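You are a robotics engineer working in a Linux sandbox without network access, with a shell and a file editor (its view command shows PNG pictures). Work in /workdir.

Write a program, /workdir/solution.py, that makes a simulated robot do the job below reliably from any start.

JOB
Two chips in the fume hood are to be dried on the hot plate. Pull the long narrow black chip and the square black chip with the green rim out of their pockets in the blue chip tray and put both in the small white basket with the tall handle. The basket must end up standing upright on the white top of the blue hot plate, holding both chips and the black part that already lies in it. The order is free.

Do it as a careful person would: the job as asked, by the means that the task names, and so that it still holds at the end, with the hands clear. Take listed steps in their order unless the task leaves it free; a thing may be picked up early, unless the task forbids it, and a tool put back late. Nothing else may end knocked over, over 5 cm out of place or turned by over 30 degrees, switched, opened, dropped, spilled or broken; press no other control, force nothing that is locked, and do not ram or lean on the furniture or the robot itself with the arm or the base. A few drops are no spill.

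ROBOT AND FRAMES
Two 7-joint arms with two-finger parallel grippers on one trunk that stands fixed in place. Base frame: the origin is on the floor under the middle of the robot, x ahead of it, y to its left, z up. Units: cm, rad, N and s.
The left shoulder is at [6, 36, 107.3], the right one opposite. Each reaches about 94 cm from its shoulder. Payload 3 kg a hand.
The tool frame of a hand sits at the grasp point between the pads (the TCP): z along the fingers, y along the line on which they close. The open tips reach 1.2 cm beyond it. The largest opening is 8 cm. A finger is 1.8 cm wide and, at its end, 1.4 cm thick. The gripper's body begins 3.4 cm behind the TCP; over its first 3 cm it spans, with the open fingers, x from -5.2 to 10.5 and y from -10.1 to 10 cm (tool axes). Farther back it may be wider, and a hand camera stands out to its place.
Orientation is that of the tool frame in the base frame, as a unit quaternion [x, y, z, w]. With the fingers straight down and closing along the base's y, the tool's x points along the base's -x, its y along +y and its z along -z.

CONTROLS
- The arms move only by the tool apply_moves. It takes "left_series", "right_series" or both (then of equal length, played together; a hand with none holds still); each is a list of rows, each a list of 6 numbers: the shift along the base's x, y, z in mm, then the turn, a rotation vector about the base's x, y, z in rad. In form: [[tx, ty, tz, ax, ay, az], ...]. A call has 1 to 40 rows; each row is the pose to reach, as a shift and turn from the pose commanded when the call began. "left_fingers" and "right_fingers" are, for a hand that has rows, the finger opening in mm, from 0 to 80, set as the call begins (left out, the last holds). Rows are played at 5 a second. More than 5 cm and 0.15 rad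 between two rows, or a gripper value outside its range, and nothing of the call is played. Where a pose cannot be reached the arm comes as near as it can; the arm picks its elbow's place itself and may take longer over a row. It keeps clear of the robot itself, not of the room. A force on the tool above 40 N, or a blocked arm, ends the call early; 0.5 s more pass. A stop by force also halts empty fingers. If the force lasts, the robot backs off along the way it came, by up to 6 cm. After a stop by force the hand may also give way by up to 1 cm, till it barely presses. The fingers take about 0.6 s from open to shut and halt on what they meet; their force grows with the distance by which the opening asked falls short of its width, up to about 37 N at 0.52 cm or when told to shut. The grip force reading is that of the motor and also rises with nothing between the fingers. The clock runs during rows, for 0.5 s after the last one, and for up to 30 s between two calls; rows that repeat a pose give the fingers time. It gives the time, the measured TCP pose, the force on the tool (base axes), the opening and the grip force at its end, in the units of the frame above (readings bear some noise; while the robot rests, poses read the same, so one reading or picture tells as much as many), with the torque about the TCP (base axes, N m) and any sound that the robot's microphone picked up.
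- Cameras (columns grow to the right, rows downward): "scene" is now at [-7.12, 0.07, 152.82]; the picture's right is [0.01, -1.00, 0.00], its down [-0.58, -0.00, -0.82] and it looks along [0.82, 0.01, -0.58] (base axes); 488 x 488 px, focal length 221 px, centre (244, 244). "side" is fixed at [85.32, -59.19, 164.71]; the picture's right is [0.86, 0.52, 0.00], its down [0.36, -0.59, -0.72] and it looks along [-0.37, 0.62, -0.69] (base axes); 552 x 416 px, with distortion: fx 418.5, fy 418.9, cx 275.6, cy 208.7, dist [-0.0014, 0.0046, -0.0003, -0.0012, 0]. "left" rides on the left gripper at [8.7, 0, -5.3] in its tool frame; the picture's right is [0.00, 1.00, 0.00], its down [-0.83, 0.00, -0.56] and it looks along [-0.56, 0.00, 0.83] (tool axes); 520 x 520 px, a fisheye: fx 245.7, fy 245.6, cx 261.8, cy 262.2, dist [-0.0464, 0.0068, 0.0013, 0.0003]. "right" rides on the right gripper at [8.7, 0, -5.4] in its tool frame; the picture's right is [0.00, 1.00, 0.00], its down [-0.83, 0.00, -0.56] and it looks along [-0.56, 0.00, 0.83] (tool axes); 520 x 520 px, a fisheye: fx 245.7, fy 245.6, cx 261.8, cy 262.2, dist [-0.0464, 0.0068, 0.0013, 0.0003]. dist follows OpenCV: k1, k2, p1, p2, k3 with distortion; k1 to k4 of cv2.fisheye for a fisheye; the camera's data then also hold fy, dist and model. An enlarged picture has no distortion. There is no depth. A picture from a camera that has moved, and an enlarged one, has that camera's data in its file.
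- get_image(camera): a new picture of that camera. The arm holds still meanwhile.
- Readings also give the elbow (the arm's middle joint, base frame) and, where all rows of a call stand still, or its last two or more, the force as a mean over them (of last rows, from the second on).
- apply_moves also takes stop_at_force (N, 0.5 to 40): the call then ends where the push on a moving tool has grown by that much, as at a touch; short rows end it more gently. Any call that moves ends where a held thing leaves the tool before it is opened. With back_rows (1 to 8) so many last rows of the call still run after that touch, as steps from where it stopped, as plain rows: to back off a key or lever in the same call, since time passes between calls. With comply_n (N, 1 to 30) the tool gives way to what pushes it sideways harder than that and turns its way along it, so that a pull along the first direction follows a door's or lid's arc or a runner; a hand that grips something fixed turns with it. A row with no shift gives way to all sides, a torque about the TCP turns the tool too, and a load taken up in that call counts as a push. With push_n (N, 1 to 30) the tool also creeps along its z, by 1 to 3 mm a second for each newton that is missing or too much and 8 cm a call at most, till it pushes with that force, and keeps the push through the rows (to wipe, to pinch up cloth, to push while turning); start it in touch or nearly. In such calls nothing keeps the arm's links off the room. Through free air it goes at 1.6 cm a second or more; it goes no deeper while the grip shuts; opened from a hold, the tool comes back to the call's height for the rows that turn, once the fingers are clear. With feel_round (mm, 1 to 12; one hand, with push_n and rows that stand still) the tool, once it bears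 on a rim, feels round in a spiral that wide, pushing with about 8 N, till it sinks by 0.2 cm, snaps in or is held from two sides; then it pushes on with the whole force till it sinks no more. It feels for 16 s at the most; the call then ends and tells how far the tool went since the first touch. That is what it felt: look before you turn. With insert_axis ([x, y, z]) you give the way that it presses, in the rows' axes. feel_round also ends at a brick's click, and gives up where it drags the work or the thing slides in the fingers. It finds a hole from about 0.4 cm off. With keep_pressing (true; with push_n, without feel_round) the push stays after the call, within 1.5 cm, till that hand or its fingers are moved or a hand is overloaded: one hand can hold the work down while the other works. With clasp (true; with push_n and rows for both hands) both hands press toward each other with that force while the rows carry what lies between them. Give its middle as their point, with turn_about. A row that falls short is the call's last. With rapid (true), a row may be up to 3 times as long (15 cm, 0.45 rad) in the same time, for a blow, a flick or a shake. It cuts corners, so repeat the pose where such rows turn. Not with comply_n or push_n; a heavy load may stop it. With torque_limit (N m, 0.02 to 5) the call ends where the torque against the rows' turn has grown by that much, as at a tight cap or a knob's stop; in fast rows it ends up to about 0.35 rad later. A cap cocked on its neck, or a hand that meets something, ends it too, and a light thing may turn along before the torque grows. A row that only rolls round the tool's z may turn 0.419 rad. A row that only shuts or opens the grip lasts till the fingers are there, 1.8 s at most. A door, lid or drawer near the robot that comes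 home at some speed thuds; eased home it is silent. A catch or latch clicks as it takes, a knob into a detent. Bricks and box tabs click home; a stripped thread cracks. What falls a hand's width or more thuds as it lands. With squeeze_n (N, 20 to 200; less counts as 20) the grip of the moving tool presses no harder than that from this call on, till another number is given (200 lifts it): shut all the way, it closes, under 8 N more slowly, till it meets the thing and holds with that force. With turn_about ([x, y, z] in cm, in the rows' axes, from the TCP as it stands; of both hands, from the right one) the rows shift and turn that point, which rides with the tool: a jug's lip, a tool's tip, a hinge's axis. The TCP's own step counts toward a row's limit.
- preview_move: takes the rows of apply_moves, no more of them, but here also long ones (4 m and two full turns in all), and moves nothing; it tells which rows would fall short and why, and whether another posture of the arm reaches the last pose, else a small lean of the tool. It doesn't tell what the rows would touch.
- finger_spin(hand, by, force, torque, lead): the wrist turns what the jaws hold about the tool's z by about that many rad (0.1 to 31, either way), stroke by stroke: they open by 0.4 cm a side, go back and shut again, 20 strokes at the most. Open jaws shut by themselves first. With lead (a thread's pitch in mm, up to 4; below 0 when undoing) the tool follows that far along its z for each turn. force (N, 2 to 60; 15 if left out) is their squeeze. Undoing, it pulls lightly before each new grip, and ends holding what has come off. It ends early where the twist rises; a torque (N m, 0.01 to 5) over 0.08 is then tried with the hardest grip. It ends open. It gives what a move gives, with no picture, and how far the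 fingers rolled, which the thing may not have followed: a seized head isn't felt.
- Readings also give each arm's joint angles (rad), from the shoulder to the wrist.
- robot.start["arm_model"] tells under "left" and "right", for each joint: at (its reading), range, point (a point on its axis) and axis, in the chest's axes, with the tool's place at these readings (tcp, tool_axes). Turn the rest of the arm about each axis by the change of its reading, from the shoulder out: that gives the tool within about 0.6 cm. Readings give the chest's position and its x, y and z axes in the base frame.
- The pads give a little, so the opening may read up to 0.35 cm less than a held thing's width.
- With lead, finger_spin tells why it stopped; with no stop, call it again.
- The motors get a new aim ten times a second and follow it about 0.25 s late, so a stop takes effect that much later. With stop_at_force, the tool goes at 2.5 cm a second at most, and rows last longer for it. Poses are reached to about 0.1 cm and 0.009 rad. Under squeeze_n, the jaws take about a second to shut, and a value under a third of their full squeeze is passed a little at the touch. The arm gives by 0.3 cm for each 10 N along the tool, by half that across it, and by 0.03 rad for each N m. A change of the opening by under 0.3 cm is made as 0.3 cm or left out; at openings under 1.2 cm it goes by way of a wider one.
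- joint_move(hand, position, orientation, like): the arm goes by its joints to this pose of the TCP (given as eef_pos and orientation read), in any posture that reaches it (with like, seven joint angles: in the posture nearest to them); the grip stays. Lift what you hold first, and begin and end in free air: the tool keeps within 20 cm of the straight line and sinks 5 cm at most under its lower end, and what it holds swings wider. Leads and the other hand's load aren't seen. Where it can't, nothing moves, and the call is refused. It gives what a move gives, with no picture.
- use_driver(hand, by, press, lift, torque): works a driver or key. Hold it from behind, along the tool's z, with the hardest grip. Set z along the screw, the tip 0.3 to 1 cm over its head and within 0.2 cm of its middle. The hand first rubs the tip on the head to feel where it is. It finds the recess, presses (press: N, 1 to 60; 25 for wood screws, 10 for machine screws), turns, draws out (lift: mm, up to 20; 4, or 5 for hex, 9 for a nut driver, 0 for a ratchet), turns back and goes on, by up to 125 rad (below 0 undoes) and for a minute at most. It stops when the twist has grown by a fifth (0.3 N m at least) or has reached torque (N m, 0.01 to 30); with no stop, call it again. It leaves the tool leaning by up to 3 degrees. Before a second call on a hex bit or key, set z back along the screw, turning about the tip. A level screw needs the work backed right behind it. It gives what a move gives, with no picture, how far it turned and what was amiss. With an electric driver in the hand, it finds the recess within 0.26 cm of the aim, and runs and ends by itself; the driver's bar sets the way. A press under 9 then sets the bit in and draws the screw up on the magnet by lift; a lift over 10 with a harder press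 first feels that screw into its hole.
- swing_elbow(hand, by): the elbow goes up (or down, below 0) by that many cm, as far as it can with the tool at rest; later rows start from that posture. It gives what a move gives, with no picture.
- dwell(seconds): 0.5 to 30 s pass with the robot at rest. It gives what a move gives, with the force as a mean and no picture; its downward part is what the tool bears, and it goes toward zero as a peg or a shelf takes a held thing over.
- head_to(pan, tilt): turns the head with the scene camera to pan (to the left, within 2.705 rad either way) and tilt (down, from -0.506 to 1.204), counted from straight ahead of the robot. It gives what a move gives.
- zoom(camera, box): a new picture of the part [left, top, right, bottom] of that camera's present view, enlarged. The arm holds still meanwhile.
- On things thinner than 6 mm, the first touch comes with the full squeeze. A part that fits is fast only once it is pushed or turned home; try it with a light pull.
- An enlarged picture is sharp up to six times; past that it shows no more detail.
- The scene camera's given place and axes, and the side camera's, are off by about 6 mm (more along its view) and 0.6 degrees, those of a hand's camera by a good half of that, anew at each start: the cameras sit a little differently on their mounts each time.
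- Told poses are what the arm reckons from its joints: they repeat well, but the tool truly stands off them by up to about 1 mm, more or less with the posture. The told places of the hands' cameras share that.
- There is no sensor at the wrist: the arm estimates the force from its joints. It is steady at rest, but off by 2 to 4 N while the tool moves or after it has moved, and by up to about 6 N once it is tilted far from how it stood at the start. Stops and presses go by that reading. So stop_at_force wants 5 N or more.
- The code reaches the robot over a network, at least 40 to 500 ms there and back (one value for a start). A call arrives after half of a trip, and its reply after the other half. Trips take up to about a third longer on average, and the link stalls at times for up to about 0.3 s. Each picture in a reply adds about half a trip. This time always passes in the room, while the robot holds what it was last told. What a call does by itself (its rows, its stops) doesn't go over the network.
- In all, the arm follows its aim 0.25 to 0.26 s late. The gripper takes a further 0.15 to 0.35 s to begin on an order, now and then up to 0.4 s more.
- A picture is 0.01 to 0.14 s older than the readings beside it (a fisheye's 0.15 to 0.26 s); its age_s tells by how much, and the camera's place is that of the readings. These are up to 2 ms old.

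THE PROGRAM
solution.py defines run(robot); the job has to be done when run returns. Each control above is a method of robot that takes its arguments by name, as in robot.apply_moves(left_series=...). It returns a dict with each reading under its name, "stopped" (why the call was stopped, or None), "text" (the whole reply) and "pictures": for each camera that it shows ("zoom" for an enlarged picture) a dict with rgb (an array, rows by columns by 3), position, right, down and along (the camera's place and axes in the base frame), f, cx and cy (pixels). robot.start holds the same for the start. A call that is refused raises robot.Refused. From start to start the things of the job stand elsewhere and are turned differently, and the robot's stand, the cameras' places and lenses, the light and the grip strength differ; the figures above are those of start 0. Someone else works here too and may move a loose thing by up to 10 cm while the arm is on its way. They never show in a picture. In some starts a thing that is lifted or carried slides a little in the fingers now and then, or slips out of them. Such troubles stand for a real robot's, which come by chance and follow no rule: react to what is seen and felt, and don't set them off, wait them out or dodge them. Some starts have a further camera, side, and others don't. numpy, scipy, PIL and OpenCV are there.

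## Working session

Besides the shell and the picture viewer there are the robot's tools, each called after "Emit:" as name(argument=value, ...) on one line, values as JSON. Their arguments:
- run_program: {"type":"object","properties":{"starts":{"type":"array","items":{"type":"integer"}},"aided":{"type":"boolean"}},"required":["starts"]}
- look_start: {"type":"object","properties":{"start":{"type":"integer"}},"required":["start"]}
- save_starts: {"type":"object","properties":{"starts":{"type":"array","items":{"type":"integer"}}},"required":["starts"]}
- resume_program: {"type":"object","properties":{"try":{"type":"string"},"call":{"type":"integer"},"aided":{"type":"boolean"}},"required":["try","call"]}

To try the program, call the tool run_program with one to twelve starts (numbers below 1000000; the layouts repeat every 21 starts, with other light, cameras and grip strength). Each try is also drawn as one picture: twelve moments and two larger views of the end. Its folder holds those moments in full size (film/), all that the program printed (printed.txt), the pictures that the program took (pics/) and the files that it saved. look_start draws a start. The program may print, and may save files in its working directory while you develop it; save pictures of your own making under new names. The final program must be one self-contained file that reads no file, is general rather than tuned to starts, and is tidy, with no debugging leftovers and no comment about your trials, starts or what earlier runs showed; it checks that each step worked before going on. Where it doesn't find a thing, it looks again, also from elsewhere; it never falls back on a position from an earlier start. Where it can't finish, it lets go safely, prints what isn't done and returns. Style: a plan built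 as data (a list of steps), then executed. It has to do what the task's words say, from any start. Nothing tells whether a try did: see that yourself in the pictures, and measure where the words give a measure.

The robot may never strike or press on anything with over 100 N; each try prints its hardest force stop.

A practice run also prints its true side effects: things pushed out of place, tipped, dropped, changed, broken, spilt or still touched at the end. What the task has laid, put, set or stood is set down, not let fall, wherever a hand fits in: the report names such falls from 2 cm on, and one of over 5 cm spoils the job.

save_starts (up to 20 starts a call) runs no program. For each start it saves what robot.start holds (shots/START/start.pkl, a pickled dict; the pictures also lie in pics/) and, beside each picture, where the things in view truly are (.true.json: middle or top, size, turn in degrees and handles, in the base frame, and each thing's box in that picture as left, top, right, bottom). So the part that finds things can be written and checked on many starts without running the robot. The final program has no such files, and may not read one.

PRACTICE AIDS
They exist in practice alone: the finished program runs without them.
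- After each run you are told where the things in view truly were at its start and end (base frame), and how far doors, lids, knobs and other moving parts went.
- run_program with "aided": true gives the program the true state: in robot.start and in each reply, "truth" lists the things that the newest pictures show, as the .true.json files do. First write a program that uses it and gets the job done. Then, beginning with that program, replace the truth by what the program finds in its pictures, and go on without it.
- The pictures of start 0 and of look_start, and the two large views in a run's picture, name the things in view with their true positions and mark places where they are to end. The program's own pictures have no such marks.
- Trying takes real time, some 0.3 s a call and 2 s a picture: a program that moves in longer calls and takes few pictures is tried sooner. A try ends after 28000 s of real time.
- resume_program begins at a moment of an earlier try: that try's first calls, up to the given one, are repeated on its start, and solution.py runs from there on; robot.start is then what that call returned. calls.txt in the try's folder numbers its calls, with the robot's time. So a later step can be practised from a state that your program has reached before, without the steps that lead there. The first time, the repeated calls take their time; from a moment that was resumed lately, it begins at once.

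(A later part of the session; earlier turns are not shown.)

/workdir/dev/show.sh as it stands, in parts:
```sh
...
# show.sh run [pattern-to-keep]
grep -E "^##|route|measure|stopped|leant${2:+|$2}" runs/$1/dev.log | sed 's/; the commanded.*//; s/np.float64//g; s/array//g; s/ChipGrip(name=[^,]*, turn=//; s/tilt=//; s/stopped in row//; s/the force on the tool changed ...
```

Emit:
run_program(starts=[59,62,64,65,66,67,68,69,70,73,74,79], aided=true)

```text
start 59: the program ran to its end; ended at 245 s after 172 calls; force stops 0; side effects: none; picture: runs/024_start59/film.png
truly, at the start (base frame, cm): long chip middle [54.2, -9.8, 88.5], turned 82.0 degrees; dipping basket middle [69.4, -18.6, 95.2], turned 23.0 degrees; ball grid chip middle [47.5, -16.0, 88.1], turned -90.0 degrees; blue hot plate top top [60.0, 17.0, 97.0], turned -90.0 degrees; second fume hood sash middle [42.7, -18.5, 177.8], slid to 55.0 (shut 0.0, open 55.0); chip tray middle [50.0, -11.0, 87.8], turned -90.0 degrees
truly, at the end (base frame, cm): long chip middle [58.7, 16.5, 99.2], turned -157.0 degrees; dipping basket middle [59.4, 16.6, 104.7], turned 23.0 degrees; ball grid chip middle [58.8, 16.4, 99.8], turned -88.0 degrees; blue hot plate top top [60.0, 17.0, 97.0], turned -90.0 degrees; blue hot plate plug middle [34.8, 57.4, 103.0], turned -90.0 degrees; blue hot plate cord middle [44.0, 43.3, 89.6]; blue hot plate power switch middle [47.2, 24.4, 92.5], turned to -13.0 degrees (shut -13.0, open 13.0)
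truly, parts that move: second fume hood sash slides from 0 (shut) to 550 (open) mm: 550 at the start, 550 to 550 on the way, 550 at the end; first fume hood nitrogen valve turns from 0 (shut) to 90 (open) degrees: 0 at the start, 0 to 0 on the way, 0 at the end; blue hot plate power switch turns from -13 (shut) to 13 (open) degrees: -13 at the start, -13 to -13 on the way, -13 at the end; blue hot plate heat dial turns from 0 (shut) to 240 (open) degrees: 0 at the start, 0 to 0 on the way, 0 at the end
Setback: joint_move was refused: it found no way there; nothing moved
Done: the basket stands on the hot plate with both chips.

start 62: the program ran to its end; ended at 282 s after 154 calls; force stops 0; side effects: none; picture: runs/024_start62/film.png
truly, at the start (base frame, cm): long chip middle [67.8, -21.7, 88.3], turned 0.0 degrees; dipping basket middle [64.6, -31.6, 95.2], turned -10.0 degrees; ball grid chip middle [62.5, -21.0, 88.1], turned -90.0 degrees; blue hot plate top top [75.0, 12.0, 97.0], turned -90.0 degrees
truly, at the end (base frame, cm): long chip middle [75.2, 11.7, 99.2], turned 41.0 degrees; dipping basket middle [74.9, 11.9, 104.7], turned -10.0 degrees; ball grid chip middle [74.1, 12.8, 99.6], turned -36.0 degrees; blue hot plate top top [75.0, 12.0, 97.0], turned -90.0 degrees; blue hot plate plug middle [49.8, 52.4, 103.0], turned -90.0 degrees; first fume hood nitrogen valve middle [49.8, 65.6, 118.0], turned to 0.0 degrees (shut 0.0, open 90.0); first fume hood water valve middle [49.8, 65.6, 127.0], turned to 0.0 degrees (shut 0.0, open 90.0); blue hot plate cord middle [59.0, 38.3, 89.6]
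truly, parts that move: first fume hood nitrogen valve turns from 0 (shut) to 90 (open) degrees: 0 at the start, 0 to 0 on the way, 0 at the end; first fume hood water valve turns from 0 (shut) to 90 (open) degrees: 0 at the start, 0 to 0 on the way, 0 at the end; blue hot plate heat dial turns from 0 (shut) to 240 (open) degrees: 0 at the start, 0 to 0 on the way, 0 at the end; blue hot plate power switch turns from -13 (shut) to 13 (open) degrees: -13 at the start, -13 to -13 on the way, -13 at the end
Done: the basket stands on the hot plate with both chips.

start 64: the program ran to its end; ended at 398 s after 258 calls; force stops 0; side effects: none; picture: runs/024_start64/film.png
truly, at the start (base frame, cm): long chip middle [51.5, -3.6, 88.6], turned -11.0 degrees; dipping basket middle [59.2, -21.5, 95.2], turned -151.0 degrees; ball grid chip middle [52.5, -11.0, 88.1], turned -90.0 degrees; blue hot plate top top [65.0, 22.0, 97.0], turned -90.0 degrees
truly, at the end (base frame, cm): long chip middle [63.3, 23.5, 99.2], turned 11.0 degrees; dipping basket middle [64.6, 22.5, 104.7], turned -1.0 degrees; ball grid chip middle [63.0, 20.8, 98.7], turned -1.0 degrees; blue hot plate top top [65.0, 22.0, 97.0], turned -90.0 degrees; blue hot plate cord middle [49.0, 48.3, 89.6]; blue hot plate power switch middle [52.2, 29.4, 92.5], turned to -13.0 degrees (shut -13.0, open 13.0)
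truly, parts that move: first fume hood nitrogen valve turns from 0 (shut) to 90 (open) degrees: 0 at the start, 0 to 0 on the way, 0 at the end; blue hot plate power switch turns from -13 (shut) to 13 (open) degrees: -13 at the start, -13 to -13 on the way, -13 at the end; blue hot plate heat dial turns from 0 (shut) to 240 (open) degrees: 0 at the start, 0 to 0 on the way, 0 at the end; second fume hood right socket flap turns from 0 (shut) to 120 (open) degrees: 0 at the start, 0 to 0 on the way, 0 at the end
Setback: the fingers do not hold the long chip
Setback: the left hand did not get through: stopped in row 4 (left hand): the held thing left the tool; the commanded pose is now the measured one
Done: the basket stands on the hot plate with both chips.

start 65: the program ran to its end; ended at 689 s after 497 calls; force stops 0; side effects: none; picture: runs/024_start65/film.png
truly, at the start (base frame, cm): long chip middle [53.0, -20.4, 88.5], turned -77.0 degrees; dipping basket middle [69.8, -14.4, 95.2], turned -98.0 degrees; ball grid chip middle [47.5, -21.0, 88.1], turned -90.0 degrees; blue hot plate top top [60.0, 12.0, 97.0], turned -90.0 degrees; chip tray middle [50.0, -16.0, 87.8], turned -90.0 degrees; blue hot plate heat dial middle [46.7, 5.6, 92.2], turned to 0.0 degrees (shut 0.0, open 240.0)
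truly, at the end (base frame, cm): long chip middle [60.4, 10.7, 99.5], turned -160.0 degrees; dipping basket middle [60.2, 11.9, 104.7], turned 10.0 degrees; ball grid chip middle [60.1, 13.8, 98.8], turned 10.0 degrees; blue hot plate top top [60.0, 12.0, 97.0], turned -90.0 degrees; blue hot plate cord middle [44.0, 38.3, 89.6]; blue hot plate power switch middle [47.2, 19.4, 92.5], turned to -13.0 degrees (shut -13.0, open 13.0)
truly, parts that move: blue hot plate heat dial turns from 0 (shut) to 240 (open) degrees: 0 at the start, 0 to 0 on the way, 0 at the end; first fume hood nitrogen valve turns from 0 (shut) to 90 (open) degrees: 0 at the start, 0 to 0 on the way, 0 at the end; blue hot plate power switch turns from -13 (shut) to 13 (open) degrees: -13 at the start, -13 to -13 on the way, -13 at the end
Setback: the left hand did not get through: stopped in row 8 (left hand): the held thing left the tool; the commanded pose is now the measured one
Setback: the left hand did not get through: stopped in row 6 (left hand): the held thing left the tool; the commanded pose is now the measured one
Setback: the long chip is not to be seen
Setback: the long chip is not to be seen
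Setback: the long chip is not to be seen
Setback: the long chip is not to be seen
Setback: the long chip is not to be seen
Setback: the left hand did not get through: stopped in row 4 (left hand): the held thing left the tool; the commanded pose is now the measured one
Setback: the fingers do not hold the square chip
Setback: neither arm has a free way for this
Setback: the left hand did not get through: stopped in row 4 (left hand): the held thing left the tool; the commanded pose is now the measured one
Setback: neither arm has a free way for this
Not done: lay the long chip in the basket

start 66: the program ran to its end; ended at 249 s after 161 calls; force stops 0; side effects: none; picture: runs/024_start66/film.png
truly, at the start (base frame, cm): long chip middle [58.2, -21.2, 88.3], turned -67.0 degrees; dipping basket middle [77.5, -32.6, 95.2], turned -124.0 degrees; ball grid chip middle [57.5, -26.0, 88.1], turned -90.0 degrees; blue hot plate top top [70.0, 7.0, 97.0], turned -90.0 degrees
truly, at the end (base frame, cm): long chip middle [69.6, 8.4, 99.2], turned 106.0 degrees; dipping basket middle [69.8, 7.5, 104.7], turned -94.0 degrees; ball grid chip middle [69.7, 8.2, 99.8], turned 105.0 degrees; blue hot plate top top [70.0, 7.0, 97.0], turned -90.0 degrees; blue hot plate plug middle [44.8, 47.4, 103.0], turned -90.0 degrees; first fume hood nitrogen valve middle [44.8, 60.6, 118.0], turned to 0.0 degrees (shut 0.0, open 90.0); blue hot plate cord middle [54.0, 33.3, 89.6]
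truly, parts that move: first fume hood nitrogen valve turns from 0 (shut) to 90 (open) degrees: 0 at the start, 0 to 0 on the way, 0 at the end; blue hot plate heat dial turns from 0 (shut) to 240 (open) degrees: 0 at the start, 0 to 0 on the way, 0 at the end; blue hot plate power switch turns from -13 (shut) to 13 (open) degrees: -13 at the start, -13 to -13 on the way, -13 at the end
Done: the basket stands on the hot plate with both chips.

start 67: the program ran to its end; ended at 337 s after 231 calls; force stops 0; side effects: none; picture: runs/024_start67/film.png
truly, at the start (base frame, cm): long chip middle [59.7, -2.1, 88.6], turned -91.0 degrees; dipping basket middle [79.5, -3.5, 95.2], turned -108.0 degrees; ball grid chip middle [57.5, -11.0, 88.1], turned -90.0 degrees; blue hot plate top top [70.0, 22.0, 97.0], turned -90.0 degrees; blue hot plate heat dial middle [56.7, 15.6, 92.2], turned to 0.0 degrees (shut 0.0, open 240.0); blue hot plate power switch middle [57.2, 29.4, 92.5], turned to -13.0 degrees (shut -13.0, open 13.0)
truly, at the end (base frame, cm): long chip middle [69.5, 23.4, 99.2], turned -87.0 degrees; dipping basket middle [69.8, 22.4, 104.7], turned -107.0 degrees; ball grid chip middle [69.9, 23.2, 99.8], turned -56.0 degrees; blue hot plate top top [70.0, 22.0, 97.0], turned -90.0 degrees; blue hot plate plug middle [44.8, 62.4, 103.0], turned -90.0 degrees; blue hot plate cord middle [54.0, 48.3, 89.6]; blue hot plate power switch middle [57.2, 29.4, 92.5], turned to -13.0 degrees (shut -13.0, open 13.0)
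truly, parts that move: blue hot plate heat dial turns from 0 (shut) to 240 (open) degrees: 0 at the start, 0 to 0 on the way, 0 at the end; blue hot plate power switch turns from -13 (shut) to 13 (open) degrees: -13 at the start, -13 to -13 on the way, -13 at the end
Setback: the fingers do not hold the long chip
Setback: the left hand did not get through: stopped in row 4 (left hand): the held thing left the tool; the commanded pose is now the measured one
Setback: the fingers do not hold the square chip
Done: the basket stands on the hot plate with both chips.

start 68: the program ran to its end; ended at 334 s after 222 calls; force stops 0; side effects: none; picture: runs/024_start68/film.png
truly, at the start (base frame, cm): long chip middle [53.0, -7.4, 88.5], turned -90.0 degrees; dipping basket middle [73.2, -37.0, 95.2], turned -145.0 degrees; ball grid chip middle [47.5, -16.0, 88.1], turned -90.0 degrees; blue hot plate top top [60.0, 17.0, 97.0], turned -90.0 degrees; second fume hood sash middle [42.6, -18.5, 177.8], slid to 55.0 (shut 0.0, open 55.0); chip tray middle [50.0, -11.0, 87.8], turned -90.0 degrees
truly, at the end (base frame, cm): long chip middle [58.6, 14.3, 98.1], turned 13.0 degrees; dipping basket middle [59.3, 16.9, 104.7], turned 15.0 degrees; ball grid chip middle [57.4, 18.4, 98.9], turned 15.0 degrees; blue hot plate top top [60.0, 17.0, 97.0], turned -90.0 degrees; blue hot plate cord middle [44.0, 43.3, 89.6]; blue hot plate power switch middle [47.2, 24.4, 92.5], turned to -13.0 degrees (shut -13.0, open 13.0)
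truly, parts that move: second fume hood sash slides from 0 (shut) to 550 (open) mm: 550 at the start, 550 to 550 on the way, 550 at the end; blue hot plate power switch turns from -13 (shut) to 13 (open) degrees: -13 at the start, -13 to -13 on the way, -13 at the end; blue hot plate heat dial turns from 0 (shut) to 240 (open) degrees: 0 at the start, 0 to 0 on the way, 0 at the end; second fume hood right socket flap turns from 0 (shut) to 120 (open) degrees: 0 at the start, 0 to 0 on the way, 0 at the end
Setback: the left hand did not get through: stopped in row 6 (left hand): the held thing left the tool; the commanded pose is now the measured one
Done: the basket stands on the hot plate with both chips.

start 69: the program ran to its end; ended at 333 s after 184 calls; force stops 0; side effects: none; picture: runs/024_start69/film.png
truly, at the start (base frame, cm): long chip middle [51.4, -1.3, 88.5], turned -166.0 degrees; dipping basket middle [54.2, -22.3, 95.2], turned 8.0 degrees; ball grid chip middle [47.5, -11.0, 88.1], turned -90.0 degrees; blue hot plate top top [60.0, 22.0, 97.0], turned -90.0 degrees; blue hot plate heat dial middle [46.7, 15.6, 92.2], turned to 0.0 degrees (shut 0.0, open 240.0)
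truly, at the end (base frame, cm): long chip middle [60.4, 22.7, 99.2], turned 100.0 degrees; dipping basket middle [59.3, 21.4, 104.7], turned 8.0 degrees; ball grid chip middle [58.7, 21.2, 99.5], turned 10.0 degrees; blue hot plate top top [60.0, 22.0, 97.0], turned -90.0 degrees; blue hot plate plug middle [34.8, 62.4, 103.0], turned -90.0 degrees; blue hot plate cord middle [44.0, 48.3, 89.6]; blue hot plate power switch middle [47.2, 29.4, 92.5], turned to -13.0 degrees (shut -13.0, open 13.0); blue hot plate heat dial middle [46.7, 15.6, 92.2], turned to 0.0 degrees (shut 0.0, open 240.0)
truly, parts that move: blue hot plate heat dial turns from 0 (shut) to 240 (open) degrees: 0 at the start, 0 to 0 on the way, 0 at the end; blue hot plate power switch turns from -13 (shut) to 13 (open) degrees: -13 at the start, -13 to -13 on the way, -13 at the end; second fume hood right socket flap turns from 0 (shut) to 120 (open) degrees: 0 at the start, 0 to 0 on the way, 0 at the end
Setback: the long chip is not where it was
Done: the basket stands on the hot plate with both chips.

start 70: the program ran to its end; ended at 341 s after 193 calls; force stops 0; side effects: none; picture: runs/024_start70/film.png
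truly, at the start (base frame, cm): long chip middle [49.9, -2.4, 88.6], turned 39.0 degrees; dipping basket middle [82.4, -5.9, 95.2], turned 31.0 degrees; ball grid chip middle [47.5, -11.0, 88.1], turned -90.0 degrees; blue hot plate top top [60.0, 22.0, 97.0], turned -90.0 degrees; blue hot plate heat dial middle [46.7, 15.6, 92.2], turned to 0.0 degrees (shut 0.0, open 240.0); blue hot plate power switch middle [47.2, 29.4, 92.5], turned to -13.0 degrees (shut -13.0, open 13.0)
truly, at the end (base frame, cm): long chip middle [60.1, 21.6, 99.2], turned 70.0 degrees; dipping basket middle [60.2, 22.0, 104.7], turned 90.0 degrees; ball grid chip middle [60.7, 22.2, 99.8], turned 47.0 degrees; blue hot plate top top [60.0, 22.0, 97.0], turned -90.0 degrees; blue hot plate plug middle [34.8, 62.4, 103.0], turned -90.0 degrees; blue hot plate cord middle [44.0, 48.3, 89.6]; blue hot plate power switch middle [47.2, 29.4, 92.5], turned to -13.0 degrees (shut -13.0, open 13.0); blue hot plate heat dial middle [46.7, 15.6, 92.2], turned to 0.0 degrees (shut 0.0, open 240.0)
truly, parts that move: blue hot plate heat dial turns from 0 (shut) to 240 (open) degrees: 0 at the start, 0 to 0 on the way, 0 at the end; blue hot plate power switch turns from -13 (shut) to 13 (open) degrees: -13 at the start, -13 to -13 on the way, -13 at the end; first fume hood nitrogen valve turns from 0 (shut) to 90 (open) degrees: 0 at the start, 0 to 0 on the way, 0 at the end
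Setback: the left hand did not get through: stopped in row 4 (left hand): the held thing left the tool; the commanded pose is now the measured one
Done: the basket stands on the hot plate with both chips.

start 73: the program ran to its end; ended at 365 s after 277 calls; force stops 0; side effects: none; picture: runs/024_start73/film.png
truly, at the start (base frame, cm): long chip middle [72.2, -20.4, 88.3], turned -75.0 degrees; dipping basket middle [74.6, -42.6, 95.2], turned 125.0 degrees; ball grid chip middle [67.5, -31.0, 88.1], turned -90.0 degrees; blue hot plate top top [80.0, 2.0, 97.0], turned -90.0 degrees
truly, at the end (base frame, cm): long chip middle [81.5, 3.3, 99.2], turned 0.0 degrees; dipping basket middle [79.9, 2.3, 104.7], turned 156.0 degrees; ball grid chip middle [78.9, 0.8, 98.8], turned 156.0 degrees; blue hot plate top top [80.0, 2.0, 97.0], turned -90.0 degrees; blue hot plate plug middle [54.8, 42.4, 103.0], turned -90.0 degrees; first fume hood nitrogen valve middle [54.8, 55.6, 118.0], turned to 0.0 degrees (shut 0.0, open 90.0); first fume hood water valve middle [54.8, 55.6, 127.0], turned to 0.0 degrees (shut 0.0, open 90.0)
truly, parts that move: first fume hood nitrogen valve turns from 0 (shut) to 90 (open) degrees: 0 at the start, 0 to 0 on the way, 0 at the end; first fume hood water valve turns from 0 (shut) to 90 (open) degrees: 0 at the start, 0 to 0 on the way, 0 at the end; blue hot plate heat dial turns from 0 (shut) to 240 (open) degrees: 0 at the start, 0 to 0 on the way, 0 at the end; blue hot plate power switch turns from -13 (shut) to 13 (open) degrees: -13 at the start, -13 to -13 on the way, -13 at the end; second fume hood right socket flap turns from 0 (shut) to 120 (open) degrees: 0 at the start, 0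 to 0 on the way, 0 at the end
Setback: the right hand did not get through: stopped in row 7 (right hand): the held thing left the tool; the commanded pose is now the measured one
Setback: there is no place left to look at
Setback: there is no place left to look at
Setback: there is no place left to look at
Setback: the long chip is not to be seen
Setback: the long chip is not to be seen
Setback: the long chip is not to be seen
Setback: the long chip is not to be seen
Setback: the long chip is not to be seen
Setback: the long chip is not to be seen
Not done: lay the long chip in the basket

start 74: the program ran to its end; ended at 362 s after 336 calls; force stops 0; side effects: hood2 basket tipped; chip module tipped; picture: runs/024_start74/film.png
truly, at the start (base frame, cm): long chip middle [53.1, -15.9, 88.5], turned 172.0 degrees; dipping basket middle [68.6, -33.8, 95.2], turned -165.0 degrees; ball grid chip middle [52.5, -21.0, 88.1], turned -90.0 degrees; blue hot plate top top [65.0, 12.0, 97.0], turned -90.0 degrees; blue hot plate heat dial middle [51.7, 5.6, 92.2], turned to 0.0 degrees (shut 0.0, open 240.0); blue hot plate power switch middle [52.2, 19.4, 92.5], turned to -13.0 degrees (shut -13.0, open 13.0); second fume hood sash middle [47.7, -23.5, 177.8], slid to 55.0 (shut 0.0, open 55.0)
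truly, at the end (base frame, cm): long chip middle [53.1, -15.9, 88.5], turned 172.0 degrees; dipping basket middle [66.5, -33.4, 91.2], turned -101.0 degrees; ball grid chip middle [52.5, -21.0, 88.1], turned -90.0 degrees; blue hot plate top top [65.0, 12.0, 97.0], turned -90.0 degrees; blue hot plate plug middle [39.8, 52.4, 103.0], turned -90.0 degrees; blue hot plate cord middle [49.0, 38.3, 89.6]; blue hot plate power switch middle [52.2, 19.4, 92.5], turned to -13.0 degrees (shut -13.0, open 13.0)
truly, parts that move: blue hot plate heat dial turns from 0 (shut) to 240 (open) degrees: 0 at the start, 0 to 0 on the way, 0 at the end; blue hot plate power switch turns from -13 (shut) to 13 (open) degrees: -13 at the start, -13 to -13 on the way, -13 at the end; second fume hood sash slides from 0 (shut) to 550 (open) mm: 550 at the start, 550 to 550 on the way, 550 at the end; first fume hood nitrogen valve turns from 0 (shut) to 90 (open) degrees: 0 at the start, 0 to 0 on the way, 0 at the end; first fume hood water valve turns from 0 (shut) to 90 (open) degrees: 0 at the start, 0 to 0 on the way, 0 at the end
Setback: the right hand did not get through: stopped in row 15 (right hand): the held thing left the tool; the commanded pose is now the measured one
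Setback: neither arm has a free way for this
Setback: neither arm has a free way for this
Setback: neither arm has a free way for this
Setback: neither arm has a free way for this
Setback: neither arm has a free way for this
Setback: neither arm has a free way for this
Setback: neither arm has a free way for this
Setback: neither arm has a free way for this
Setback: neither arm has a free way for this
Setback: neither arm has a free way for this
Setback: neither arm has a free way for this
Setback: neither arm has a free way for this
Setback: neither arm has a free way for this
Setback: neither arm has a free way for this
Setback: neither arm has a free way for this
Setback: neither arm has a free way for this
Setback: neither arm has a free way for this
Setback: neither arm has a free way for this
Setback: neither arm has a free way for this
Setback: neither arm has a free way for this
Setback: neither arm has a free way for this
Setback: neither arm has a free way for this
Setback: neither arm has a free way for this
Setback: neither arm has a free way for this
Setback: neither arm has a free way for this
Setback: neither arm has a free way for this
Not done: lay the long chip in the basket; lay the square chip in the basket; stand the basket on the hot plate

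start 79: the program ran to its end; ended at 310 s after 193 calls; force stops 0; side effects: none; picture: runs/024_start79/film.png
truly, at the start (base frame, cm): long chip middle [64.0, -2.0, 88.5], turned -42.0 degrees; dipping basket middle [86.3, -25.6, 95.2], turned 93.0 degrees; ball grid chip middle [62.5, -6.0, 88.1], turned -90.0 degrees; blue hot plate top top [75.0, 27.0, 97.0], turned -90.0 degrees; blue hot plate heat dial middle [61.7, 20.6, 92.2], turned to 0.0 degrees (shut 0.0, open 240.0)
truly, at the end (base frame, cm): long chip middle [74.7, 27.5, 99.2], turned 47.0 degrees; dipping basket middle [74.7, 27.2, 104.7], turned 39.0 degrees; ball grid chip middle [74.7, 27.4, 99.8], turned 39.0 degrees; blue hot plate top top [75.0, 27.0, 97.0], turned -90.0 degrees; blue hot plate plug middle [49.8, 67.4, 103.0], turned -90.0 degrees
truly, parts that move: blue hot plate heat dial turns from 0 (shut) to 240 (open) degrees: 0 at the start, 0 to 0 on the way, 0 at the end; blue hot plate power switch turns from -13 (shut) to 13 (open) degrees: -13 at the start, -13 to -13 on the way, -13 at the end; second fume hood right socket flap turns from 0 (shut) to 120 (open) degrees: 0 at the start, 0 to 0 on the way, 0 at the end; second fume hood nitrogen valve turns from 0 (shut) to 90 (open) degrees: 0 at the start, 0 to 0 on the way, 0 at the end; first fume hood nitrogen valve turns from 0 (shut) to 90 (open) degrees: 0 at the start, 0 to 0 on the way, 0 at the end; first fume hood water valve turns from 0 (shut) to 90 (open) degrees: 0 at the start, 0 to 0 on the way, 0 at the end
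Done: the basket stands on the hot plate with both chips.
```

```bash
cd /workdir; for s in 64 65 67 68 70 73 74; do echo "== $s"; grep -v "^      find" runs/024_start$s/dev.log | grep -v -E "joint|survey|truth (chip tray|power)" | sed 's/; the commanded.*//; s/stopped in row//; s/np.float64//g; s/array//g; s/ChipGrip(name=[^,]*, turn=//' | grep -B7 -A2 -E "apply.*held thing left" | grep -v "^## Setback" | cut -c1-150; done | head -150
```

```text
== 64
  132 apply l t=188.2 [52.52, -13.9, 89.44] F [0.7, 0.2, 4.3] w 4.4 g 0.1   
  133 apply l t=189.4 [52.52, -13.9, 89.45] F [0.9, 0.0, 2.8] w 4.4 g 0.1   
      truth ball grid chip [52.4, -12.6, 88.3] -87.0 tilt 6
  134 apply l t=191.6 [52.52, -13.89, 89.54] F [0.2, -0.7, 1.4] w 3.42 g 18.0 {'left_fingers': 0.0}  
      truth ball grid chip [52.4, -12.6, 89.5] -87.0 tilt 6
  135 apply l t=193.4 [52.5, -13.89, 90.7] F [0.1, -0.2, -2.3] w 3.42 g 18.4   
      truth ball grid chip [51.4, -16.4, 88.1] -56.0 tilt 8
  136 apply l t=194.7 [52.57, -13.98, 94.1] F [0.2, -0.8, -1.4] w 2.64 g 0.0   4 (left hand): the held thing left the tool
  137 apply l t=196.3 [52.53, -13.95, 98.15] F [-0.6, -0.5, -0.6] w 0.0 g 18.1   
== 65
      truth long chip [53.0, -20.4, 88.5] -73.0 tilt 5
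  47 apply l t=60.0 [53.2, -21.05, 89.54] F [-1.7, -0.1, 1.1] w 1.32 g 21.3 {'left_fingers': 0.0}  
      truth long chip [53.0, -20.4, 89.7] -73.0 tilt 5
  48 apply l t=61.8 [53.16, -21.03, 90.69] F [-0.8, 0.5, -2.1] w 1.32 g 21.2   
      truth long chip [53.0, -20.4, 93.1] -73.0 tilt 5
  49 apply l t=63.1 [53.2, -21.05, 94.1] F [-0.2, 0.2, -0.5] w 1.32 g 21.5   
      truth long chip [52.7, -21.1, 88.3] -50.0 tilt 180
  51 apply l t=65.3 [53.29, -21.13, 107.11] F [-0.6, -0.1, -0.9] w 0.0 g 16.4   8 (left hand): the held thing left the tool
## Step: lay the long chip in the basket
--
  78 apply l t=106.3 [52.91, -21.43, 99.53] F [-1.1, 0.5, -0.1] w 1.3 g 22.0   
      truth long chip [69.0, -10.5, 101.1] -77.0 tilt 153
  79 apply l t=109.0 [69.07, -10.52, 102.47] F [0.3, -0.1, 0.0] w 1.3 g 20.9   
      truth long chip [69.0, -10.5, 101.1] -78.0 tilt 153
  80 apply l t=110.0 [69.05, -10.54, 102.49] F [0.6, -0.3, -0.4] w 1.3 g 20.6   
    measure left basket found [ 69.77 -14.42  87.5  -98.25] ERR [-0.04 -0.12 -0.25]
      truth long chip [68.9, -14.1, 90.0] 94.0 tilt 91
  82 apply l t=111.8 [69.71, -14.07, 96.25] F [-0.5, 0.5, 1.2] w 0.0 g 16.2   6 (left hand): the held thing left the tool
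  83 apply l t=113.0 [69.7, -14.07, 98.08] F [-0.5, 1.0, 0.3] w 0.0 g 16.7   
--
      truth ball grid chip [49.0, -21.1, 88.3] -89.0 tilt 6
  326 apply l t=425.0 [50.55, -20.89, 89.44] F [-0.3, -0.3, 2.5] w 4.4 g 0.0   
      truth ball grid chip [49.0, -20.9, 88.3] -89.0 tilt 6
  327 apply l t=427.1 [50.56, -20.89, 89.44] F [-0.3, -0.3, 2.1] w 3.41 g 21.4 {'left_fingers': 0.0}  
      truth ball grid chip [48.9, -20.9, 89.5] -89.0 tilt 6
  328 apply l t=428.9 [50.54, -20.88, 90.63] F [-1.1, 0.7, -1.7] w 3.41 g 20.8   
      truth ball grid chip [50.8, -21.2, 88.5] -88.0 tilt 2
  329 apply l t=430.3 [50.58, -20.93, 94.16] F [-1.6, 0.2, -0.4] w 2.42 g 0.0   4 (left hand): the held thing left the tool
      truth ball grid chip [51.0, -21.2, 88.3] -89.0 tilt 7
--
  402 apply l t=546.7 [55.89, -21.15, 89.42] F [-1.9, 1.7, 5.6] w 4.4 g 0.2   
  403 apply l t=547.9 [55.89, -21.15, 89.43] F [-0.9, 0.6, 0.4] w 4.4 g 0.2   
      truth ball grid chip [54.2, -21.2, 88.3] -89.0 tilt 6
  404 apply l t=550.0 [55.86, -21.15, 89.46] F [-0.7, 1.2, -0.5] w 3.41 g 21.0 {'left_fingers': 0.0}  
      truth ball grid chip [54.2, -21.2, 89.5] -89.0 tilt 6
  405 apply l t=551.8 [55.87, -21.12, 90.67] F [0.1, -0.1, -1.3] w 3.41 g 21.0   
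      truth ball grid chip [57.3, -24.5, 88.1] -74.0 tilt 11
  406 apply l t=553.2 [55.84, -21.14, 94.16] F [-0.6, -0.6, -1.9] w 2.11 g 0.0   4 (left hand): the held thing left the tool
      truth ball grid chip [57.4, -24.5, 88.1] -74.0 tilt 12
== 67
  107 apply l t=151.6 [57.73, -10.89, 89.79] F [2.4, 0.6, 0.7] w 4.12 g 0.1   
  108 apply l t=152.8 [57.71, -10.87, 89.69] F [2.3, 0.7, 3.7] w 4.12 g 0.1   
  109 apply l t=153.9 [57.71, -10.88, 89.68] F [1.9, 1.8, 7.5] w 4.12 g 0.1   
  110 apply l t=155.1 [57.71, -10.89, 89.67] F [1.6, 2.1, 9.2] w 4.12 g 0.1   
      truth ball grid chip [57.6, -10.9, 88.1] -91.0 tilt 0
  111 apply l t=157.4 [57.73, -10.91, 89.68] F [0.8, 0.1, 9.4] w 3.38 g 21.3 {'left_fingers': 0.0}  
      truth ball grid chip [57.5, -10.9, 88.1] -91.0 tilt 0
  112 apply l t=158.6 [57.71, -10.82, 90.25] F [0.8, 0.8, 0.8] w 2.48 g 0.1   4 (left hand): the held thing left the tool
  113 apply l t=160.8 [57.7, -10.78, 98.16] F [1.7, 1.2, -0.3] w 0.0 g 30.9   
== 68
  121 apply l t=180.0 [47.3, -16.32, 89.67] F [-0.6, -0.1, 3.4] w 4.12 g 0.0   
  122 apply l t=181.2 [47.3, -16.32, 89.66] F [-1.4, 0.6, 7.3] w 4.12 g 0.1   
  123 apply l t=182.3 [47.31, -16.33, 89.65] F [-1.7, 0.9, 9.0] w 4.12 g 0.1   
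  124 apply l t=184.7 [47.41, -16.36, 89.65] F [0.2, 0.0, 8.5] w 3.4 g 17.6 {'left_fingers': 0.0}  
      truth ball grid chip [47.2, -16.1, 88.7] -89.0 tilt 0
  125 apply l t=186.3 [47.22, -16.33, 90.27] F [-0.4, -0.6, -0.1] w 3.4 g 17.2   
      truth ball grid chip [47.4, -17.7, 88.3] -90.0 tilt 6
  126 apply l t=188.2 [47.32, -18.03, 90.2] F [0.8, -0.3, 0.6] w 2.71 g 0.2   6 (left hand): the held thing left the tool
  127 apply l t=190.3 [47.27, -17.98, 98.09] F [0.9, -0.3, -1.2] w 0.0 g 2.6   
== 70
      truth ball grid chip [48.9, -11.3, 89.5] -91.0 tilt 6
  98 apply l t=164.9 [50.4, -11.41, 90.7] F [0.6, -1.3, -0.1] w 3.42 g 17.2   
      truth ball grid chip [49.0, -11.3, 93.0] -90.0 tilt 6
  99 apply l t=166.6 [50.49, -11.4, 94.11] F [0.1, -0.5, 0.7] w 3.42 g 18.3   
      truth ball grid chip [49.0, -11.4, 98.3] -91.0 tilt 6
  101 apply l t=169.0 [50.5, -11.48, 99.52] F [1.4, -1.2, 0.6] w 3.42 g 17.5   
      truth ball grid chip [52.9, -10.8, 88.3] -92.0 tilt 6
  102 apply l t=170.6 [56.83, -10.49, 100.2] F [-2.0, -0.5, 0.9] w 1.94 g 0.1   4 (left hand): the held thing left the tool
## Step: lay the square chip in the basket
== 73
  52 apply r t=67.3 [72.55, -19.76, 106.96] F [-0.8, -3.0, 0.8] w 1.29 g 17.8   
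      truth long chip [76.2, -47.3, 105.6] -75.0 tilt 25
  53 apply r t=70.9 [76.14, -47.03, 106.97] F [-2.1, -1.4, -0.3] w 1.29 g 17.7   
      truth long chip [76.2, -47.2, 101.1] -75.0 tilt 25
  54 apply r t=72.3 [76.12, -46.93, 102.55] F [0.0, -1.0, 1.5] w 1.29 g 17.9   
    measure right basket found [  74.67  -42.63   87.5  -145.11] ERR [ 0.02  0.06 -0.11]
      truth long chip [76.3, -42.7, 89.7] -33.0 tilt 0
  56 apply r t=74.5 [74.8, -42.9, 96.1] F [-1.7, -1.6, 0.3] w 0.11 g 0.1   7 (right hand): the held thing left the tool
  57 apply r t=75.7 [74.79, -42.93, 98.18] F [-1.7, -1.1, 0.3] w 0.0 g 31.3   
== 74
  67 apply r t=104.2 [63.46, -35.22, 104.32] F [2.2, -0.1, -1.5] w 5.91 g 0.0   
  68 apply r t=106.0 [65.42, -34.61, 101.35] F [2.5, 1.0, 0.8] w 5.91 g 0.1   
      truth dipping basket [68.6, -33.8, 95.3] -165.0 tilt 0
  69 apply r t=108.4 [65.4, -34.62, 101.36] F [2.4, 0.9, 1.1] w 2.37 g 22.7 {'right_fingers': 0.0}  
      truth dipping basket [68.6, -33.9, 97.8] -165.0 tilt 0
  70 apply r t=110.4 [65.39, -34.74, 103.89] F [1.1, 0.2, -2.4] w 2.37 g 24.1   
      truth dipping basket [68.8, -20.9, 95.2] -102.0 tilt 0
  71 apply r t=114.0 [68.94, -20.72, 103.85] F [2.2, 0.3, 0.8] w 0.0 g 17.6   15 (right hand): the held thing left the tool
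      truth dipping basket [66.5, -33.4, 91.2] -101.0 tilt 88
```

```bash
cd /workdir && wc -l src/*.py && cat src/a_head.py src/c_motion.py
```

```text
  104 src/a_head.py
  177 src/b_arm.py
  151 src/c_motion.py
  182 src/d_vision.py
   96 src/e_scene.py
  222 src/f_plan.py
  147 src/g_eyes.py
  290 src/h_job.py
 1369 total
"""Put the two chips into the dipping basket and stand the basket on the hot plate.

The basket is first stood where a hand can reach into it past its handle, then the
chips are laid in, and then it is carried onto the plate.  The head camera finds the
things, and a hand's camera measures each of them again just before it is touched.

Lengths are in cm and angles in degrees.  A thing's stand is (x, y, z, yaw), with z at
its underside; the basket's yaw points at its handle.  A hand's pose is (x, y, z,
heading, tilt): with tilt 0 the fingers point straight down and close across the
heading, and a tilt swings their tips towards the heading.
"""
import itertools
from collections import Counter
from contextlib import suppress
from dataclasses import dataclass, field, replace
from typing import Callable

import cv2
import numpy as np
from scipy import ndimage, optimize
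from scipy.spatial.transform import Rotation

HANDS = ("left", "right")
BASKET, SQUARE, LONG, PLATE, TRAY = "basket", "square chip", "long chip", "hot plate", "tray"

BENCH_Z = 87.5
PLATE_Z = 97.0
SASH_Z = 142.0
POCKET_Z = BENCH_Z + 0.4
RIB_Z = BENCH_Z + 0.7
LEVELS = {BASKET: BENCH_Z, SQUARE: POCKET_Z, LONG: POCKET_Z}
RIM_HEIGHT = 3.0
TAB = np.array([3.25, 0.0, 13.9])      # where the basket's handle is gripped
TIP = 1.23                             # the finger tips lie this far beyond the TCP
PAD_CORNER = (0.87, 0.0, TIP)          # the lowest point of a tilted finger, in tool axes
CAMERA = (8.7, 0.0, -5.3)              # a hand's camera, in tool axes

UP = np.array([0.0, 0.0, 1.0])
FINGERS_DOWN = np.diag([-1.0, 1.0, -1.0])


class Setback(Exception):
    """A step went wrong in a way that calls for a new look and a new attempt."""


# ---------------------------------------------------------------- geometry

def turn(axis, angle):
    """Rotation matrices about unit axes (..., 3) by angles (...) in rad."""
    axis, angle = np.asarray(axis, float), np.asarray(angle, float)[..., None, None]
    cross = np.cross(np.eye(3), axis[..., None, :])
    return np.eye(3) + np.sin(angle) * cross + (1 - np.cos(angle)) * cross @ cross


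def yawed(degrees):
    return turn(UP, np.radians(degrees))


def wrap(degrees, period=360.0):
    return (degrees + period / 2) % period - period / 2


def apart(a, b):
    """The distance of two points or stands, seen from above."""
    return float(np.hypot(a[0] - b[0], a[1] - b[1]))


def placed(stands, points):
    """Points (m, 3) of a thing in the base frame, for stands (..., 4)."""
    stands = np.asarray(stands, float)
    return stands[..., None, :3] + np.asarray(points, float) @ yawed(-stands[..., 3])


def corners(low, high):
    return np.array(list(itertools.product(*zip(low, high))), float)


def tool_axes(pose):
    pose = np.asarray(pose, float)
    return yawed(pose[..., 3]) @ turn([0, -1, 0], np.radians(pose[..., 4])) @ FINGERS_DOWN


def make_pose(point, heading, tilt=0.0, tool_point=(0, 0, 0)):
    """The pose that brings tool_point (tool axes) to point."""
    pose = np.array([*point[:3], heading, tilt], float)
    pose[:3] -= tool_axes(pose) @ np.asarray(tool_point, float)
    return pose


def shifted(pose, up=0.0, back=0.0, ahead=0.0):
    """The pose raised, drawn back along the fingers, and moved along its heading."""
    heading, tilt = np.radians(pose[3:])
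    ahead, up = ahead - back * np.sin(tilt), up + back * np.cos(tilt)
    return pose + np.array([ahead * np.cos(heading), ahead * np.sin(heading), up, 0, 0])


def at_height(pose, z):
    return shifted(pose, up=z - pose[2])


def box_distance(points, low, high):
    """Signed distance of points (..., 3) from an axis-aligned box."""
    over = np.maximum(np.subtract(low, points), np.subtract(points, high))
    return np.linalg.norm(np.maximum(over, 0), axis=-1) + np.minimum(over.max(-1), 0)


# ---------------------------------------------------------------- moving an arm

class Link:
    """The robot, with its newest readings."""

    def __init__(self, robot):
        self.robot, self.reading = robot, dict(robot.start)

    def call(self, control, **arguments):
        try:
            reply = getattr(self.robot, control)(**arguments)
        except self.robot.Refused as refusal:
            raise Setback(f"{control} was refused: {refusal}") from refusal
        self.reading.update(reply)
        return reply


class Arm:
    """One arm.  Each move is reckoned from the measured pose, so no error adds up."""

    def __init__(self, link, hand):
        self.link, self.hand = link, hand
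        self.model = ArmModel(hand, link.reading)
        self.random = np.random.default_rng(0)
        self.heading = 0.0
        self.give = 0.0         # how far the commanded pose lies below a hand that bears down
        self.trail = []         # the poses reached since the last travel
        self.gripped_at = 0     # which of them the fingers were shut in
        self.rest_pose = np.array([22, 42 * self.model.side, 114, 0, 0])
        self.rest_joints = self.model.solve(np.array([[0, -1, 0, 2.7, 0, 1.8, 0.0]]), self.rest_pose[None], 20)[0][0]

    def read(self, name):
        return np.array(self.link.reading[f"{self.hand}_{name}"], float)

    @property
    def axes(self):
        return Rotation.from_quat(self.read("orientation")).as_matrix()

    @property
    def pose(self):
        _, across, along = self.axes.T
        heading = self.heading + wrap(np.degrees(np.arctan2(-across[0], across[1])) - self.heading)
        tilt = np.degrees(np.arctan2(along @ yawed(heading)[:, 0], -along[2]))
        return np.array([*self.read("eef_pos"), heading, tilt])

    @property
    def opening(self):
        return float(self.read("gripper_width"))

    @property
    def holding(self):
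        return self.opening > 0.5 and self.read("grasp_force") > 8

    @property
    def resting(self):
        return np.linalg.norm(self.pose[:3] - self.rest_pose[:3]) < 1.5

    def play(self, rows, opening=None, **options):
        """Plays rows; gives why they were stopped, or None."""
        options[f"{self.hand}_series"] = np.asarray(rows, float).tolist()
        if opening is not None:
            options[f"{self.hand}_fingers"] = 10.0 * opening
        stopped = self.link.call("apply_moves", **options)["stopped"]
        if stopped:
            self.give = 0.0
        return stopped

    def glide(self, goal, stride, **options):
        """Goes straight towards a pose; gives why it was stopped, or None."""
        start = shifted(self.pose, up=-self.give)
        way = goal - start
        count = int(max(np.linalg.norm(way[:3]) / stride, np.abs(way[3:]).sum() / min(2.5 * stride + 1, 7))) + 1
        poses = np.linspace(start, goal, count + 1)[1:]
        for part in np.array_split(poses, max(count // 39, int(np.abs(way[3:]).sum() // 120)) + 1):
            turns = Rotation.from_matrix(tool_axes(part) @ self.axes.T).as_rotvec()
            rows = np.hstack([10 * (part[:, :3] - self.read("eef_pos") + self.give * UP), turns])
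            self.give = 0.0
            stopped = self.play([*rows, rows[-1]], **options)
            self.heading = part[-1, 3]
            if stopped:
                return stopped
        return None

    def move(self, goal, stride=2.5, **options):
        stopped = self.glide(goal, stride, **options)
        miss = self.pose - goal
        if stopped or np.linalg.norm(miss[:3]) > 0.8 or np.abs(miss[3:]).max() > 4:
            raise Setback(f"the {self.hand} hand did not get through: {stopped or 'it fell short'}")
        self.trail.append(goal)

    def touch_down(self, low, beyond, press=0.0):
        """Sinks to a pose, and further by beyond at most, till the hand lags behind its aim.
        It then bears down by press cm of the arm's give.  Tells whether it touched."""
        self.glide(shifted(low, up=0.6), 0.5, stop_at_force=8)
        start, sunk = self.pose[2], 0.0
        while start - sunk > low[2] - beyond:
            if self.play(np.outer([0.5, 1, 1], [0, 0, -2, 0, 0, 0])):
                return True
            sunk += 0.2
            lag = sunk - (start - self.pose[2])
            if lag > 0.11:
                self.give = max(press, 0)
                self.play(np.outer([0.5, 1, 1], [0, 0, 10 * (lag - press), 0, 0, 0]))
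                return True
        return False

    def open(self, opening):
        self.play(np.zeros((3, 6)), opening)

    def grip(self, force):
        self.play(np.zeros((6, 6)), 0.0, squeeze_n=force)
        self.gripped_at = len(self.trail)
        self.trail.append(self.pose)

    def let_go(self):
        """Takes what the hand holds back the way it came, sets it down, and lifts the hand clear."""
        if self.holding:
            origin, *way = self.trail[self.gripped_at:] or [self.pose]
            for pose in reversed(way):
                self.glide(pose, 1.5)
            if way:
                self.touch_down(origin, 0.5)
            self.open(min(self.opening + 1, 8))
        for first in self.trail[:1]:
            pose = self.pose
            if pose[2] < first[2] - 1 and (pose[2] < BENCH_Z + 9 or apart(pose, first) < 8):
                self.glide(at_height(pose, first[2]), 1.2)

    def travel(self, joints, pose, obstacles):
        """Goes by the joints, round the obstacles, to a pose in the given posture."""
        way = self.model.passage(self.read("joint angles"), joints, obstacles, self.random)
        if way is None:
            raise Setback(f"the {self.hand} arm finds no free way")
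        self.trail = []
        _, _, positions, axes = self.model.forward(np.array(way))
        positions[-1], axes[-1] = pose[:3], tool_axes(pose)
        for posture, position, orientation in zip(way, positions, Rotation.from_matrix(axes).as_quat()):
            stopped = self.link.call("joint_move", hand=self.hand, position=position.tolist(),
                                     orientation=orientation.tolist(), like=posture.tolist())["stopped"]
            if stopped:
                raise Setback(f"the {self.hand} arm was stopped on its way: {stopped}")
        self.heading, self.trail = pose[3], [pose]

    def back_out(self):
        """Draws the hand straight back from the hood and on to its rest."""
        pose = self.pose
        pose[:2] = self.rest_pose[0] + 2, pose[1] + 0.3 * (self.rest_pose[1] - pose[1])
        self.glide(pose, 3)
        self.glide(self.rest_pose, 3.5)
```

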